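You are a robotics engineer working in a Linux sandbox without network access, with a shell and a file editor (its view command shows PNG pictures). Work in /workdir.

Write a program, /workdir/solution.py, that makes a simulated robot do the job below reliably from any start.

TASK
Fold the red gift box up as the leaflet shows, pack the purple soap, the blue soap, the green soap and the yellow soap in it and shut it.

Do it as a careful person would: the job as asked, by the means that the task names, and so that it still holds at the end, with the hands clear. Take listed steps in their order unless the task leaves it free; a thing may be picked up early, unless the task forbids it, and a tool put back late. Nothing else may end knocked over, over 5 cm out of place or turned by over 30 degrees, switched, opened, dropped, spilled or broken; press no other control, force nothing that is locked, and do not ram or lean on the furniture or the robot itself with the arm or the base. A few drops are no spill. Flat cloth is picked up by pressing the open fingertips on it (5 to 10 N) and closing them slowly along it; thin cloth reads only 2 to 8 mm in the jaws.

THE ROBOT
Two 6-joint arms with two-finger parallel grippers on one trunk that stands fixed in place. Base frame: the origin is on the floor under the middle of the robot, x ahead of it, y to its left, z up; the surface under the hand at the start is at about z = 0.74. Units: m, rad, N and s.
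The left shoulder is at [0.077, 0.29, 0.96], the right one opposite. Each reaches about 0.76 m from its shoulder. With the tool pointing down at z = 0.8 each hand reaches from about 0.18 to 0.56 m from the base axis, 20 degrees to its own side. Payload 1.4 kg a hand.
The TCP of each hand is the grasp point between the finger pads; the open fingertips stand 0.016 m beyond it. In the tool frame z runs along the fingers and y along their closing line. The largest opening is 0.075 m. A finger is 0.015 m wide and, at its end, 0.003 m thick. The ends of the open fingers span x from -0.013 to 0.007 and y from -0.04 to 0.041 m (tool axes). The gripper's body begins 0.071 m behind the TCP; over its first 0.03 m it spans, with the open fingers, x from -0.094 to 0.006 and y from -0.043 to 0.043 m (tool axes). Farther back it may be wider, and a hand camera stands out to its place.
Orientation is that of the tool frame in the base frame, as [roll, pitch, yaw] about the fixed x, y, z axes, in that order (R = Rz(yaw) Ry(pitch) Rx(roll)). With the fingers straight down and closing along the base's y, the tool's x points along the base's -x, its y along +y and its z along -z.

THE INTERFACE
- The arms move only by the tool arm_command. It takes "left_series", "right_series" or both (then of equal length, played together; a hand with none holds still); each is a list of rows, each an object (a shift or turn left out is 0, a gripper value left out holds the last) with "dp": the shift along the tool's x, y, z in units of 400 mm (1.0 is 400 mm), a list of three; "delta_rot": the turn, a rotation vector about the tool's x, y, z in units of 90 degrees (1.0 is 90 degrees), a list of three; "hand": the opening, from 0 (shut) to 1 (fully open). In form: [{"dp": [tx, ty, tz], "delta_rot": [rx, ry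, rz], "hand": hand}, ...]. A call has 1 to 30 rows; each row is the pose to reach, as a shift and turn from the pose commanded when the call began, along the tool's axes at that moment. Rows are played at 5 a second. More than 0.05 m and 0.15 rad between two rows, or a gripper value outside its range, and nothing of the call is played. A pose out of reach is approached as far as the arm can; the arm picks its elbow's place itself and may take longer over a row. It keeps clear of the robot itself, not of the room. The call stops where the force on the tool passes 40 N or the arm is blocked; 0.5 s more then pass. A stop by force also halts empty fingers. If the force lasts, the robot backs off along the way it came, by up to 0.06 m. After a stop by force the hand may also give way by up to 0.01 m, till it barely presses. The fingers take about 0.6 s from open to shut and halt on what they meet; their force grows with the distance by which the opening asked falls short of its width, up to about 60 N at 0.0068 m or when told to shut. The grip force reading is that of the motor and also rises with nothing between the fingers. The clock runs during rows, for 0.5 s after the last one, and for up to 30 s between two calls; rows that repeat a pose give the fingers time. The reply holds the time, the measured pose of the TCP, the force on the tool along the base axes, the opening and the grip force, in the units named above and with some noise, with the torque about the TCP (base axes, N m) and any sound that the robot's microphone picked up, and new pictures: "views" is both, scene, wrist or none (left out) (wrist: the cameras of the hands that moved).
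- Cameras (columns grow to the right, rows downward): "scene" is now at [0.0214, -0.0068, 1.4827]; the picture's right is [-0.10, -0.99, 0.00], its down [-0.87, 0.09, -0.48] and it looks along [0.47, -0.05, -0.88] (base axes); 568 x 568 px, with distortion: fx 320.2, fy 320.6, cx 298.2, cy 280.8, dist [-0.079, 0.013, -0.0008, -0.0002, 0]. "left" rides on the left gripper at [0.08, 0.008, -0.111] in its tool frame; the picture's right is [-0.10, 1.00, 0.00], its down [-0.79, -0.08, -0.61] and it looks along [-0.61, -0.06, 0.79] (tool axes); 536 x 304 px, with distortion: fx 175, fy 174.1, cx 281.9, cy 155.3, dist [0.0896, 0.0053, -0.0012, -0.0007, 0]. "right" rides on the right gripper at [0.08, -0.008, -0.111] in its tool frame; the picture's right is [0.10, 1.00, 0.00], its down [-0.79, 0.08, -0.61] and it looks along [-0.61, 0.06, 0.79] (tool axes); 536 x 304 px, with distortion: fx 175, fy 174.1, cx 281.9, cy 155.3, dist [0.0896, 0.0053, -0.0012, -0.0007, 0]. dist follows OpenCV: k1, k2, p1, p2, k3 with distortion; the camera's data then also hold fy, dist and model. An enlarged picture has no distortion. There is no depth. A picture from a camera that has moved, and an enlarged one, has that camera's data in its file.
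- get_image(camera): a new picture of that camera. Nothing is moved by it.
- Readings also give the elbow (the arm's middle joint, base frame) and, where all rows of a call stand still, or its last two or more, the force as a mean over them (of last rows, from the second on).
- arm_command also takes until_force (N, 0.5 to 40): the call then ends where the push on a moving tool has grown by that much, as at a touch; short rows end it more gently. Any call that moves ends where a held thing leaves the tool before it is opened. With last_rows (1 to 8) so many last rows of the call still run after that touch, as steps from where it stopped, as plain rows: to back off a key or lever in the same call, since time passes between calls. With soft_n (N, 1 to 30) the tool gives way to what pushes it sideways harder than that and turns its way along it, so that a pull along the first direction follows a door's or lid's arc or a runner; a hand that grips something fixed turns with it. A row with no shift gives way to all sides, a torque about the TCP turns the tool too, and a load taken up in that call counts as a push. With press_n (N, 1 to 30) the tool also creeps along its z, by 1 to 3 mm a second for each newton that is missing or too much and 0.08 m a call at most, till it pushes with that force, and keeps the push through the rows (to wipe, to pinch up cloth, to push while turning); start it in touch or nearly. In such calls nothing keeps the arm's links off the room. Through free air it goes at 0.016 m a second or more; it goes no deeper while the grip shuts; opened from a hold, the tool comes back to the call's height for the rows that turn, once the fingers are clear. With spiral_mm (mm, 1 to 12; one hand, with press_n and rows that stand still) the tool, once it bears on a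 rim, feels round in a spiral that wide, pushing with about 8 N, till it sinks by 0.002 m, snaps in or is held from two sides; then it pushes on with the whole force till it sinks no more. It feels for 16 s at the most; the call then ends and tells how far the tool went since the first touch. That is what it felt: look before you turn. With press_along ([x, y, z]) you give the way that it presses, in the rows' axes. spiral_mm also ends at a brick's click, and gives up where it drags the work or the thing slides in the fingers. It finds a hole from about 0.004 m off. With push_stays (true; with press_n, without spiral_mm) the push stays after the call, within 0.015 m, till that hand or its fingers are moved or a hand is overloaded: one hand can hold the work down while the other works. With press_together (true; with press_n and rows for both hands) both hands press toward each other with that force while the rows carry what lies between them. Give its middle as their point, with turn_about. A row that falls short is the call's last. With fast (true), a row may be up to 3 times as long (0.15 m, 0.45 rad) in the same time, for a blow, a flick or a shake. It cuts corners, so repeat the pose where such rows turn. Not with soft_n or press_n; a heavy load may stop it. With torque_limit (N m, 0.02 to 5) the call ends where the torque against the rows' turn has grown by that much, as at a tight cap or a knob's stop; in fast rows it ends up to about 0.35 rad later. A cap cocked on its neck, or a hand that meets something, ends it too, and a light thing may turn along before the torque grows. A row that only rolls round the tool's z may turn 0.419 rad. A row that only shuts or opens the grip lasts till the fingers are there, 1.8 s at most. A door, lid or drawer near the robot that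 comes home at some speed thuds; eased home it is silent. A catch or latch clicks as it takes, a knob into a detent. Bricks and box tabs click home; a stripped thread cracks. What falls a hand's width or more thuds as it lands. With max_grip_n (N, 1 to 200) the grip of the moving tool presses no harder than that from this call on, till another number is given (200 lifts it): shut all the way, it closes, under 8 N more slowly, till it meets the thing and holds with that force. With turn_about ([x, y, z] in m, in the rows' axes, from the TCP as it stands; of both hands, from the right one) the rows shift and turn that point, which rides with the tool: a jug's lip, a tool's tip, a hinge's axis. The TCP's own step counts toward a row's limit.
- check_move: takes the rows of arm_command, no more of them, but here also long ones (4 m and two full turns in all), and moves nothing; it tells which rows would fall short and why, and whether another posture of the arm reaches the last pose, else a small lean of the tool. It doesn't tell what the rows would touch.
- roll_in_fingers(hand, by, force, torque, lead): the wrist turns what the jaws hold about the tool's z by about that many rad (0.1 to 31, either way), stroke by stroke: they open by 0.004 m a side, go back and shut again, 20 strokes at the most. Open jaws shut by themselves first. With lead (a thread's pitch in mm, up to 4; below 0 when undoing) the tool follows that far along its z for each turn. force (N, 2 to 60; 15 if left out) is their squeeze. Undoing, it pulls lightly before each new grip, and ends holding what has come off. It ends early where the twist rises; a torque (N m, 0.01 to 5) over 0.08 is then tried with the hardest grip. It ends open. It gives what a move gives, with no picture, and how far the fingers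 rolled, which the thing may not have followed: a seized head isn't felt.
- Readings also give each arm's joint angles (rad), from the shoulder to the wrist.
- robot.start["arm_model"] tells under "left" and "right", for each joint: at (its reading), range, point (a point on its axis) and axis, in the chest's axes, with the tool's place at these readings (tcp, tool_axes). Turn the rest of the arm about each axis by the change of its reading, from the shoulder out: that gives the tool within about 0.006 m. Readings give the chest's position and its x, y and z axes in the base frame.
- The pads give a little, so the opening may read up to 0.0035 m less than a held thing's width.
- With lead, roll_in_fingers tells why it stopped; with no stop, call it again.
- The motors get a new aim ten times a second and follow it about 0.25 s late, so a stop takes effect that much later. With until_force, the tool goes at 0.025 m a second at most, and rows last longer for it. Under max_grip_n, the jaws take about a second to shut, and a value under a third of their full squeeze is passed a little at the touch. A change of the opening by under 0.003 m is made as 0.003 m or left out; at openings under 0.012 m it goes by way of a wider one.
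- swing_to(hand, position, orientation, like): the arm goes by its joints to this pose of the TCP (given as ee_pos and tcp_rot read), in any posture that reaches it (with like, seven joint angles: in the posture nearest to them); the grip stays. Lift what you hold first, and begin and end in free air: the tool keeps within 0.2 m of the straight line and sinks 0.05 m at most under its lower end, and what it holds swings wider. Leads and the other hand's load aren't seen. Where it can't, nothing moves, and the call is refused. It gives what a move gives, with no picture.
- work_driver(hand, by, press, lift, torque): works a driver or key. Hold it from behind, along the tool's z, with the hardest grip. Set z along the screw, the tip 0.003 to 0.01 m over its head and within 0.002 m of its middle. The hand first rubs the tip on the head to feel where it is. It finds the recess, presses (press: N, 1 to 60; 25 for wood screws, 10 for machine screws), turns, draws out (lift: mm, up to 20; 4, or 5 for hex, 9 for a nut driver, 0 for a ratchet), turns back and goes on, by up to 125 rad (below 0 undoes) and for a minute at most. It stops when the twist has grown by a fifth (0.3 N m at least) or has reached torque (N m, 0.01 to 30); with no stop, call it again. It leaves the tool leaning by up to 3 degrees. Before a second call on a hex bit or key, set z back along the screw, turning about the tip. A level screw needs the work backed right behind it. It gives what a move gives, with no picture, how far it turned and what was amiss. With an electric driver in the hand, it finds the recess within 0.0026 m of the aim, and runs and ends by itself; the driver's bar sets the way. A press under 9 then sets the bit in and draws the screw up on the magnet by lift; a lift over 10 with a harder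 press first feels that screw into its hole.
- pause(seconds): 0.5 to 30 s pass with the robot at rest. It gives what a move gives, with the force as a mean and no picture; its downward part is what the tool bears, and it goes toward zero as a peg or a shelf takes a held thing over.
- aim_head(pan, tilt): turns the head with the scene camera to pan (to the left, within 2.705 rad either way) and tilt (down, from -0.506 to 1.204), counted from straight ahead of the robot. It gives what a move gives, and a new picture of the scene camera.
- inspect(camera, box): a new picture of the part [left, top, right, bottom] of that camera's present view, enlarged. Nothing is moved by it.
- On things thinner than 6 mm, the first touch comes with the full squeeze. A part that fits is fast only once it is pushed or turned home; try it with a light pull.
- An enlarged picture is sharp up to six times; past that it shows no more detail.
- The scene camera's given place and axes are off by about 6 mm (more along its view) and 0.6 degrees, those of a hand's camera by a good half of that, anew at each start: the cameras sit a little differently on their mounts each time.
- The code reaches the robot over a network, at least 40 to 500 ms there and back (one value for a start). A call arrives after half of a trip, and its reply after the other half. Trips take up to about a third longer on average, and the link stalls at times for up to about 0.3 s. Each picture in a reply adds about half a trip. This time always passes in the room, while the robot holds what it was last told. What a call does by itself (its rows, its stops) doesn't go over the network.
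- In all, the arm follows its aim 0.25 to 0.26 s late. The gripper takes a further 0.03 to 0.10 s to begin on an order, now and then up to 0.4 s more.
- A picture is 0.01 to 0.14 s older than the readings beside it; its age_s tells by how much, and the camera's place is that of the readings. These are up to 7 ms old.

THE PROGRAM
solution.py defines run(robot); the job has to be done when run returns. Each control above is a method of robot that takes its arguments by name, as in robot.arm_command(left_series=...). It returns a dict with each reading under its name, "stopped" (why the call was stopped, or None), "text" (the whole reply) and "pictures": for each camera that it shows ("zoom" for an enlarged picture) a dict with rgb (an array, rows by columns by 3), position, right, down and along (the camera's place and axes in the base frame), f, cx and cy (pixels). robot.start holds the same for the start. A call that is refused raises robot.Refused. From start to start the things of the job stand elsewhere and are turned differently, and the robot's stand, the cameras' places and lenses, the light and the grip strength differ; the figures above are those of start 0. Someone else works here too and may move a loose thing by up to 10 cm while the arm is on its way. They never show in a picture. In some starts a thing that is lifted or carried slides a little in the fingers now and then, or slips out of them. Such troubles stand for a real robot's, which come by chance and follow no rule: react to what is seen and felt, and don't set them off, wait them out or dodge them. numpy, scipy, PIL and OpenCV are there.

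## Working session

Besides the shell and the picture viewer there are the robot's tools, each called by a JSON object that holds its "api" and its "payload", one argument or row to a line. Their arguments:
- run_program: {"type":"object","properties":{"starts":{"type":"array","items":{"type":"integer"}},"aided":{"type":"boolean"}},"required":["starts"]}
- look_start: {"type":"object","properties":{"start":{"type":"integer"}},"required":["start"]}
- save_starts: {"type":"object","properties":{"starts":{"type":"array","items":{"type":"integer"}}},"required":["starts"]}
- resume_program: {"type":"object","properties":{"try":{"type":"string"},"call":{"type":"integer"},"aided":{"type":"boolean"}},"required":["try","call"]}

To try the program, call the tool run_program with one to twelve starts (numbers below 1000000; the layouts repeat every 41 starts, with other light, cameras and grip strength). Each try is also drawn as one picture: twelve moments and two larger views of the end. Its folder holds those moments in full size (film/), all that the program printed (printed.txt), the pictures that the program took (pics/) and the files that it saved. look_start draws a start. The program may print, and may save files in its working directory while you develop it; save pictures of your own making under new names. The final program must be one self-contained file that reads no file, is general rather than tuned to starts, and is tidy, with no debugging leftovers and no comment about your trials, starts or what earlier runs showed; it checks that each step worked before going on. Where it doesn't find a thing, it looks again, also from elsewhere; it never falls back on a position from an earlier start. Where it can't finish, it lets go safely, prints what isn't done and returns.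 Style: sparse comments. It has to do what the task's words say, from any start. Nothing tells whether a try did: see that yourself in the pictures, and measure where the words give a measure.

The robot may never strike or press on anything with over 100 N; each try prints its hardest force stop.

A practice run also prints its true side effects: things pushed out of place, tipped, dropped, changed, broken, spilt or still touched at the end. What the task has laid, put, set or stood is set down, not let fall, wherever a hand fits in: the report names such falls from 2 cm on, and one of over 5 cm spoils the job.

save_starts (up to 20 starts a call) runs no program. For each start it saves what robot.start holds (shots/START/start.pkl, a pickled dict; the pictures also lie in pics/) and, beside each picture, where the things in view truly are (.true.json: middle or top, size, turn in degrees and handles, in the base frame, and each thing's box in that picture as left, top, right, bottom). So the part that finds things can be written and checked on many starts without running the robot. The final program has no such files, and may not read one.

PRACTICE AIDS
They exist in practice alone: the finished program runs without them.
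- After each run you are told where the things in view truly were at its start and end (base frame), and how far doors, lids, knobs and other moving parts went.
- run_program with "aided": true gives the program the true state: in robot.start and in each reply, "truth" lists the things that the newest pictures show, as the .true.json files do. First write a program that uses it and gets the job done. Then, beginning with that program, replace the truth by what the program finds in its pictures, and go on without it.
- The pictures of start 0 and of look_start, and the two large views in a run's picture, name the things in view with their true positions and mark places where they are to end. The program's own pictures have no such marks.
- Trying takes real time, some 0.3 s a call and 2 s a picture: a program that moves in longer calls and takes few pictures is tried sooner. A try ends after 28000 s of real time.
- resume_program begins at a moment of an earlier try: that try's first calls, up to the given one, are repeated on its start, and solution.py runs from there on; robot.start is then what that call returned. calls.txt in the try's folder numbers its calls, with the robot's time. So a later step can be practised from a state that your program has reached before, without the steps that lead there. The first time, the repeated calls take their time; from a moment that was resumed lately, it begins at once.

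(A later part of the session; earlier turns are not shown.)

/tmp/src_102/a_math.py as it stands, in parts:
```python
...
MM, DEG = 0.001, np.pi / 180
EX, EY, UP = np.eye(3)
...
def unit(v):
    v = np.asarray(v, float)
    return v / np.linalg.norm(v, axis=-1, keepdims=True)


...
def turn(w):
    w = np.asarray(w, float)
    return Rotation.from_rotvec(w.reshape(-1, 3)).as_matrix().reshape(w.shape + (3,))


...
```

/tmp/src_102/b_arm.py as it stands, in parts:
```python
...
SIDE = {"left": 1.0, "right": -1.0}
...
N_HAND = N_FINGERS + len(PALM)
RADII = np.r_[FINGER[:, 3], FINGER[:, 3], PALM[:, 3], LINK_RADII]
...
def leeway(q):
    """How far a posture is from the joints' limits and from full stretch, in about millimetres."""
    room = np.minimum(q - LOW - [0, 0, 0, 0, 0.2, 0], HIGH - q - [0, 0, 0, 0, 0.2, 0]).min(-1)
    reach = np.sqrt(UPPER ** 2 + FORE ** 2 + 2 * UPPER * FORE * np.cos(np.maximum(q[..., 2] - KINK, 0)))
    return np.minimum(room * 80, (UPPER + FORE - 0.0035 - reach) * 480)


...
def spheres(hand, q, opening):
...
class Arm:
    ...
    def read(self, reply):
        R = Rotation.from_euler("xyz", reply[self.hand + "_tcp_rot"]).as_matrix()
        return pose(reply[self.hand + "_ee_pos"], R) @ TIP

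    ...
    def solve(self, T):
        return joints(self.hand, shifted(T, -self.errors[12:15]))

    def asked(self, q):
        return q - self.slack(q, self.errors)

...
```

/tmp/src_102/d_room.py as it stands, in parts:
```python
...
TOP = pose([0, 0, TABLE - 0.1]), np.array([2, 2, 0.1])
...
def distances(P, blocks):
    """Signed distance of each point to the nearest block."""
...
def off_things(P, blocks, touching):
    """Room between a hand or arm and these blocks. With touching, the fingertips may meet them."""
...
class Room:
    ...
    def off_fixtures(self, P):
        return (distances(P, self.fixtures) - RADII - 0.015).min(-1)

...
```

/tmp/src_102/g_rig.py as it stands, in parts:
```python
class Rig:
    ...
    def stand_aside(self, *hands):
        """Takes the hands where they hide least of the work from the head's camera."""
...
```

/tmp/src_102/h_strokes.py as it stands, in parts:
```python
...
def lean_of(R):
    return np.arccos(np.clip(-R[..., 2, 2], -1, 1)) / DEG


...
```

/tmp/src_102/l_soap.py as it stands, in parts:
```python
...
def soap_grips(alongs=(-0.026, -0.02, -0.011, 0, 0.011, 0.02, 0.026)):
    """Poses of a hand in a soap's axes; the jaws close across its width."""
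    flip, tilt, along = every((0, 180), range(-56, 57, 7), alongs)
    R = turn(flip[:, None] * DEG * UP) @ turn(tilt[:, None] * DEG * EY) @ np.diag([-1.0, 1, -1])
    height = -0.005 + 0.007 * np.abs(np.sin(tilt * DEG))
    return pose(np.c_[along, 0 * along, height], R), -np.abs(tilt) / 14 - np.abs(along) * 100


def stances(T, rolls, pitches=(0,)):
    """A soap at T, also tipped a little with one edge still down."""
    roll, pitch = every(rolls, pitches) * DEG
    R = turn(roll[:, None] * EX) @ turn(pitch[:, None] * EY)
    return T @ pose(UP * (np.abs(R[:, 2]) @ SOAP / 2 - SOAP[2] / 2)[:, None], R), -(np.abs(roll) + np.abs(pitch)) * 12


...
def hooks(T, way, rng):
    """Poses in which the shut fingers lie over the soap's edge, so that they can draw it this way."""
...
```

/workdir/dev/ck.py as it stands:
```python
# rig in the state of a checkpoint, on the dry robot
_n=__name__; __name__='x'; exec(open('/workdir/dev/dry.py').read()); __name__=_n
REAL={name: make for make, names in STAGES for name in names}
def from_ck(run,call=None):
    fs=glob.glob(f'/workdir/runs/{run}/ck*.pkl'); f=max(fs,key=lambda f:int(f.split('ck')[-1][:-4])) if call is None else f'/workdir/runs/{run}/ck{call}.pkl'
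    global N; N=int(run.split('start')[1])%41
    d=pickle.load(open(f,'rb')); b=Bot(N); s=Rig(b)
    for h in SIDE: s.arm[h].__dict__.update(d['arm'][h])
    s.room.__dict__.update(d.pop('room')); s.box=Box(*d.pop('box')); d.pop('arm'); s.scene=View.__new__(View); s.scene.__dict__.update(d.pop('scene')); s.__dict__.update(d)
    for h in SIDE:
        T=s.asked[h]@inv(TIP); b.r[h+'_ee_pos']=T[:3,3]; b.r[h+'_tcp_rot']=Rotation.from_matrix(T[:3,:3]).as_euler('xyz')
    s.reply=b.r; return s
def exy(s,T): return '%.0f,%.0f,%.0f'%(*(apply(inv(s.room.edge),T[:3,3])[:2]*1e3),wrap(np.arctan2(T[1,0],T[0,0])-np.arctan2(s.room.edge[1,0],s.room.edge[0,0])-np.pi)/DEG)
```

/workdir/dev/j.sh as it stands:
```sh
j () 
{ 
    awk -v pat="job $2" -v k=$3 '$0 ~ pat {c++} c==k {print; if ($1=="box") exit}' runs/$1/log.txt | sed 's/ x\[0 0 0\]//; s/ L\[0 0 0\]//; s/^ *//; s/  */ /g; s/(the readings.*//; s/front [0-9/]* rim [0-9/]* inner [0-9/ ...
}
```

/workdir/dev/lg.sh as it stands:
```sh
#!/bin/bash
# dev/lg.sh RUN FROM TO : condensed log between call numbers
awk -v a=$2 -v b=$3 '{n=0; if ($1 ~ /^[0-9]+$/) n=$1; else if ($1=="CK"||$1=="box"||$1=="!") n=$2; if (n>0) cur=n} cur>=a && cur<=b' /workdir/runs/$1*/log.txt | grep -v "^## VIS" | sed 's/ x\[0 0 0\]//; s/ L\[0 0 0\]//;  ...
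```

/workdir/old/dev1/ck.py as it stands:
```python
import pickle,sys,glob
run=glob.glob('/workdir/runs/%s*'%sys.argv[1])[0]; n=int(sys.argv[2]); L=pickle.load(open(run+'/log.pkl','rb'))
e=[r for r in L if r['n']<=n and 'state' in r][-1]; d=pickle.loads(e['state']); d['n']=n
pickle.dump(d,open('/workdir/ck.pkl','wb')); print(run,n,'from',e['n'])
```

View /workdir/runs/102_start184/film.png

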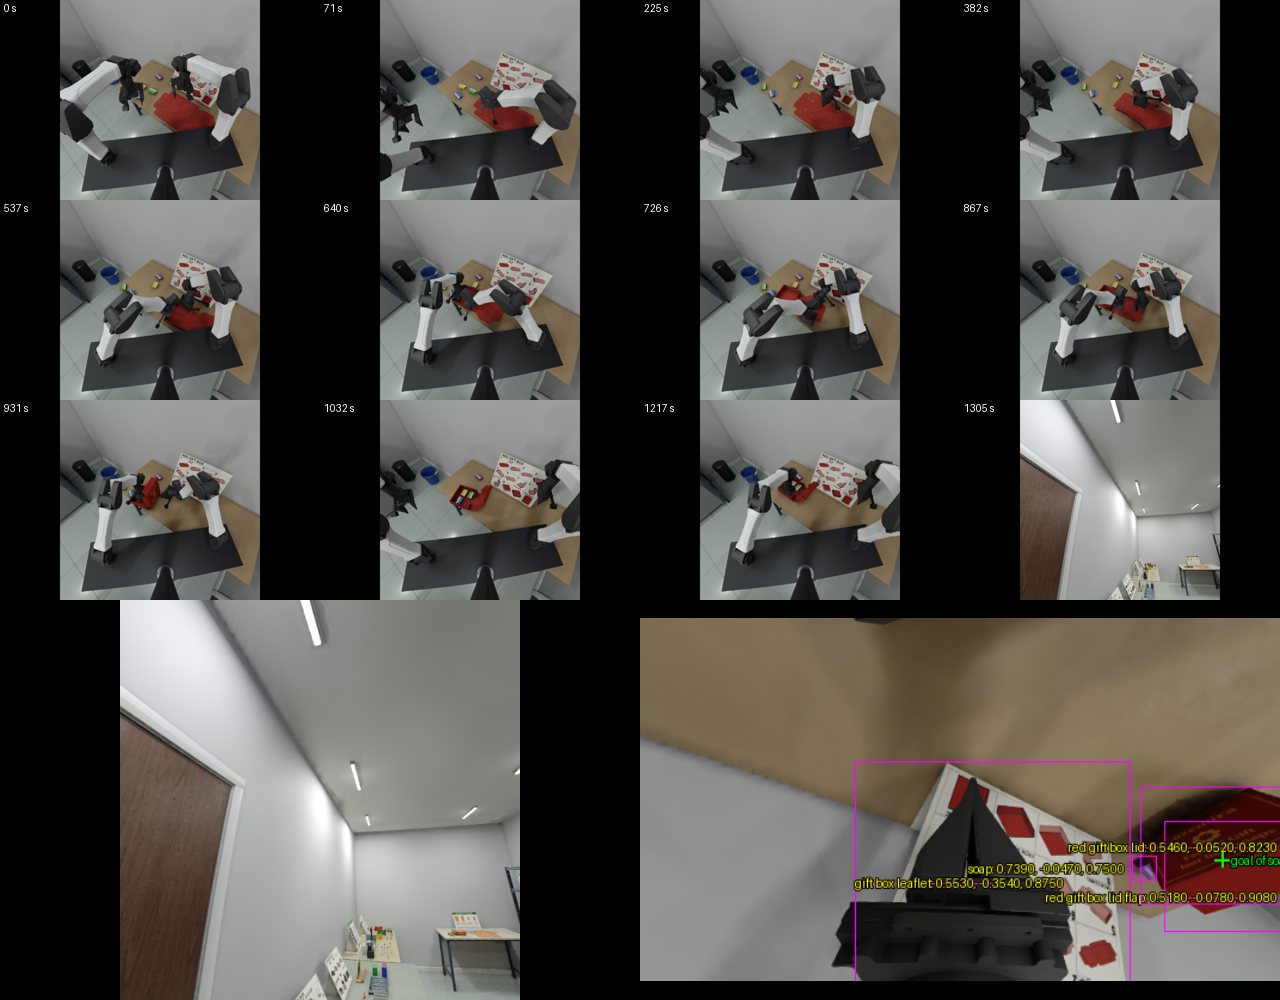

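```bash
cd /workdir; export OMP_NUM_THREADS=1 OPENBLAS_NUM_THREADS=1; ls runs/102_start184/ck*.pkl | sed 's/.*ck//' | sort -n | head -6 | tr '\n' ' '; cat > dev/t80.py <<'E'
exec(open('/workdir/dev/ck.py').read())
HUES=['purple','blue','green','yellow']
ck=sorted(int(f.split('ck')[-1][:-4]) for f in glob.glob('/workdir/runs/102_start184/ck*.pkl'))
s=from_ck('102_start184',ck[4]); s.stand_aside()
name='purple'; T=s.room.soaps[name]; print(T[:3,3],[np.linalg.norm(T[:2,3]-[0.06,0.3*k]) for k in(1,-1)], {h:s.arm[h].errors[:6].round(3) for h in SIDE})
for hand in SIDE:
    grips,lk=soap_grips(); starts,_=stances(T,(0,-11,11)); P=(starts[:,None]@grips).reshape(-1,4,4)
    q=s.arm[hand].solve(P); lee=leeway(s.arm[hand].asked(q)); S=spheres(hand,q,0.07); fx=s.room.off_fixtures(S)/MM; th=off_things(S,[TOP],True)/MM
    k=np.argmax(np.minimum(lee,th)); print(hand,'grip',lee[k].round(1),th[k].round(1),fx[k].round(1))
    for ang in (-45,-15,0,15,45):
        sh=unit([0.06-T[0,3],0.3*SIDE[hand]-T[1,3],0]); way=turn(ang*DEG*UP)@sh; P=hooks(T,way,s.rng)
        q=s.arm[hand].solve(P); lee=leeway(s.arm[hand].asked(q)); S=spheres(hand,q,0); fx=s.room.off_fixtures(S)/MM; th=off_things(S,[TOP],False)/MM
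        m=np.minimum.reduce([lee,th]); k=np.argmax(m); k2=np.argmax(np.minimum(m,fx)); w=np.argmin(distances(S[k2],s.room.fixtures)-RADII)
        print(hand,ang,len(P),'lee,top,fix,lean',*['%.1f'%v[k] for v in(lee,th,fx,lean_of(P))],'|',*['%.1f'%v[k2] for v in(lee,th,fx,lean_of(P))],w-N_HAND)
E
python dev/t80.py
```

```text
62.pkl 72.pkl 93.pkl 103.pkl 126.pkl 156.pkl [ 0.735 -0.051  0.75 ] [np.float64(0.7605911333543198), np.float64(0.7192611335172395)] {'left': array([-0.011,  0.005, -0.002,  0.02 ,  0.001,  0.041]), 'right': array([-0.004, -0.01 ,  0.015, -0.047, -0.02 ,  0.027])}
left grip -1.7 10.8 212.0
left -45 1026 lee,top,fix,lean -1.7 -0.7 221.9 61.7 | -1.7 -0.7 221.9 61.7 -27
left -15 1013 lee,top,fix,lean -1.7 5.7 227.6 53.4 | -1.7 5.7 227.6 53.4 -27
left 0 997 lee,top,fix,lean -1.7 33.0 203.6 65.0 | -1.7 33.0 203.6 65.0 -29
left 15 1017 lee,top,fix,lean -1.7 34.2 209.1 64.3 | -1.7 34.2 209.1 64.3 -29
left 45 1041 lee,top,fix,lean -1.7 1.8 117.6 58.9 | -1.7 1.8 117.6 58.9 0
right grip -1.4 10.4 34.0
right -45 985 lee,top,fix,lean -1.7 20.2 16.7 54.5 | -1.7 20.2 16.7 54.5 -3
right -15 979 lee,top,fix,lean -1.7 20.0 8.8 58.9 | -1.7 20.0 8.8 58.9 -7
right 0 1026 lee,top,fix,lean -1.7 17.5 32.5 55.1 | -1.7 17.5 32.5 55.1 -14
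right 15 1051 lee,top,fix,lean -1.7 17.5 25.6 52.4 | -1.7 17.5 25.6 52.4 -13
right 45 1024 lee,top,fix,lean 0.0 -1.7 21.3 63.7 | 0.0 -1.7 21.3 63.7 -7
```

```bash
cd /workdir; . dev/j.sh; j 102_start188 'lid' 1; j 102_start188 'back (left|right)' 1 200; bash dev/lg.sh 102_start188 695 900 | grep -v "^[0-9]\|^CK\|^off" | cut -c1-110 | tail -n 22
```

```text
job lid right z [ 0. -0.53 -0.85] x [1. 0. 0.] p [ 0. 269.] | pin [22. 6.] [-0.06 0.08 -0.99] from 0,58
670 4 0,58 w72 g0 e[1 -1 0] F[0 3 6] t-1 | e[1 1 0] F[-1 0 9] t-4
671 7 0,58 w72 g2 e[-1 -2 2] L[0 -5 0] F[-2 4 -3] t-1 | e[1 2 0] F[2 1 25] t-4
672 26 32,58 w72 g0 e[0 2 -2] F[0 0 -2] t-1 | e[2 1 -3] F[-1 0 -1] t-3
box 675 99,398,11 moved [ 0. -0.] 0.1 err [ 0. -2.] -0.1 [0.02] back 18 lid 5/4 flap 59/58 side+ 89/89 fe+ 90/90 be+ 89/90 wing+ 91 side- 89 fe- 90 be
job back right z [ 0. -0.83 -0.56] x [1. 0. 0.] p [-20. 151.] | pin [44. 17.] [-0.14 0.24 -0.96] from 18,5
680 9 18,86 w0 g39 e[1 1 3] L[0 -2 -1] F[1 4 2] t1 | e[3 -1 -2] F[-1 -1 6] t-2
! 681 the right forearm leant on something, up to 5 N
681 12 18,56 w0 g38 e[-3 -1 6] F[1 2 5] t1 | e[3 -1 -2] F[-1 -1 6] t-2
! 682 the right forearm leant on something, up to 8 N
682 12 18,56 w0 g39 e[-5 -3 5] F[-1 2 4] t-4 | e[3 -1 -2] F[0 -2 6] t-2
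! 683 the right forearm leant on something, up to 10 N
683 12 18,56 w0 g39 e[-2 -1 1] F[-3 3 4] t-8 | e[4 -3 -2] F[-1 -4 8] t-2
! 684 the right forearm leant on something, up to 13 N
684 14 table 18,56 w0 g38 e[-3 0 6] L[0 0 -4] F[-5 12 13] t-9 | e[5 -3 -2] F[0 -3 9] t-2
! 685 the right forearm leant on something, up to 15 N
685 17 18,56 w0 g39 e[-7 -9 15] L[0 -2 1] F[-2 6 1] t-9 | e[7 -8 -3] F[3 -2 25] t-2
! 686 the right forearm leant on something, up to 9 N
687 25 deepest 66,42 true 56,5 d [ 6. -10.] w0 g39 e[6 2 -6] L[0 -4 1] F[-1 3 -3] t-9 | e[7 -8 -3] F[0 -4 23] t-1
! 689 the right forearm leant on something, up to 5 N
box 693 99,416,24 moved [ -8. -16.] 12.5 err [ 2. -2.] -0.6 [0.1] back 19 lid 6/4 flap 59/59 side+ 89/89 fe+ 90/90 be+ 88 wing+ 91/91 side- 89 fe- 90 be- 93 wing- 90/91
plan [('shut', '196,439,44')]
plan [('shut', '196,439,44')]
plan [('shut', '196,439,44')]
plan [('shut', '196,439,44')]
plan [('shut', '196,439,44')]
## FAILED there is no way to fold the shut
Traceback (most recent call last):
File "solution.py", line 2825, in run
try: MAIN(s); brief('DONE')
~~~~^^^
File "solution.py", line 2833, in <lambda>
CHUNK=99; LOOK_AWAY=False; WATCH=1; ALSO=[]; MAIN=lambda s:do_the_job(s)
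~~~~~~~~~~^^^
File "solution.py", line 2649, in do_the_job
fold(rig, "shut", jobs, plan)
~~~~^^^^^^^^^^^^^^^^^^^^^^^^^
File "solution.py", line 2624, in fold
job = get_ready(rig, name, jobs, plan, len(tried))
File "solution.py", line 2616, in get_ready
raise Failed(f"there is no way to fold the {name}")
<run_path>.Failed: there is no way to fold the shut
```

```bash
cd /workdir; . dev/j.sh; bash dev/lg.sh 102_start195 515 600 | grep -v "^[0-9]\|^CK" | cut -c1-120 | head -40; for k in 1 4; do j 102_start159 'back (left|right)' $((k+2)) 230; done
```

```text
job lid right z [ 0. -0.53 -0.85] x [1. 0. 0.] p [ 0. 269.] | pin [22. 6.] [-0.06 0.08 -0.99] from 0,63
box 524 84,419,11 moved [ 4. -11.] -0.3 err [-0. -2.] -0.5 [0.03] front 90/89 rim 84/88 inner 92/92 lid 32/32 flap 64/64
job back right z [ 0. -0.83 -0.56] x [1. 0. 0.] p [ 0. 167.] | pin [ 3. -5.] [-0.19 0.25 -0.95] from 0,32
box 540 83,426,13 moved [-0. -7.] 1.5 err [ 1. -1.] 0.0 [0.03] front 90/89 rim 84/88 inner 92/92 back 25 lid 45 flap 66 
offset [1. 6.] -1
carry purple left 45,672,-134 -> 116,460,-167 leans 28 28 tip 0
box 551 83,426,13 moved [ 0. -0.] -0.1 err [ 1. -1.] -0.1 [0.04] front 90/89 rim 84/88 inner 92/92 back 26 lid 44 flap 6
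## PKL(3)
off [ 3. -0. 0.] 1
## soapgone
box 556 83,426,13 moved [0. 0.] 0.1 err [ 1. -1.] 0.0 [0.04] front 90/89 rim 84/88 inner 92/92 back 26 lid 44 flap 68 si
offset [0. 0.] 0
carry blue left 107,602,-12 -> 131,397,13 leans 49 49 tip 0
box 567 83,426,13 moved [0. 0.] 0.0 err [ 0. -2.] 0.1 [0.04] front 90 rim 84 inner 93 back 27 lid 43 flap 68 side+ 90/89
soap purple 119,456,18 moved 5 err [-4. -6. 0.] 5 []
## PKL(1)
off [-0. -1. 0.] 2
offset [2. 5.] 1
carry green left 208,554,-127 -> 38,442,-167 leans 43 42 tip 0
box 580 83,425,13 moved [-0. 0.] -0.0 err [ 0. -2.] 0.0 [0.04] front 90 rim 84 inner 93 back 27 lid 43 flap 68 side+ 90/
soap green 52,447,11 moved 15 err [ 5. -1. 0.] -2 []
soap purple 121,456,24 moved 2 err [-3. -7. 0.] 10 []
## PKL(15)
off [15. 2. 0.] -2
offset [-3. -5.] 2
carry yellow left 271,417,8 -> 53,379,9 leans 42 27 tip 22
box 593 83,426,13 moved [-0. -0.] -0.0 err [ 0. -2.] 0.0 [0.04] front 90/89 rim 84/88 inner 93/92 back 27 lid 43 flap 69
soap purple 121,454,31 moved 2 err [-4. -9. 0.] 17 []
soap yellow 41,387,-67 moved 14 err [ 5. 13. 0.] -75 []
## PKL(14)
off [ 5. -14. -14.] -76
tow_box 83,426,13 -> 95,471,11
job back right z [-0.34 -0.7 -0.63] x [ 0.9 -0.3 -0.2] p [ 0. 41.] | pin [ 0. -94.] [-0.42 0.63 -0.65] from 17,44,61
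840 2 17,44,61 w0 g42 e[2 0 2] F[1 1 3] t1 | e[1 0 -2] F[-3 -5 -3] t-2
box 846 93,491,22 moved [-2. -7.] -1.4 err [-0. 0.] 0.2 [0.08] back 46 lid 54 flap 60 side+ 89 fe+ 91 be+ 87 wing+ 102 side- 93 fe- 90 be- 79 wing- 93
job back right z [-0.5 -0.64 -0.58] x [-0.9 0.4 0.3] p [20. 41.] | pin [ 0. -95.] [-0.48 0.56 -0.68] from 51,54,60
871 2 51,50,60 w0 g42 e[3 -3 -2] F[1 3 2] t-2 | e[-1 0 -3] F[-4 -5 -3] t-1
872 2 51,50,60 w0 g42 e[0 0 -2] F[0 -2 -2] t-1 | e[0 0 -4] F[-2 -2 -1] t-1
874 18 deepest 90,69,60 true 89,71,60,90,101,93,92,? d [-13. -5.] w0 g42 e[-1 3 -1] L[0 -1 -1] F[2 7 2] t1 | e[0 -5 -7] F[-1 -3 -1] t-1
875 41 90,90,90 w0 g41 e[-3 3 -1] F[-2 -6 -2] t1 | e[2 1 -2] F[-1 -1 1] t-1
box 879 110,525,30 moved [-17. -13.] 3.7 err [-1. -0.] 0.1 [0.16] back 88 lid 93 flap 88 side+ 89 fe+ 90 be+ 88 wing+ 102 side- 92 fe- 90 be- 79 wing- 93
```

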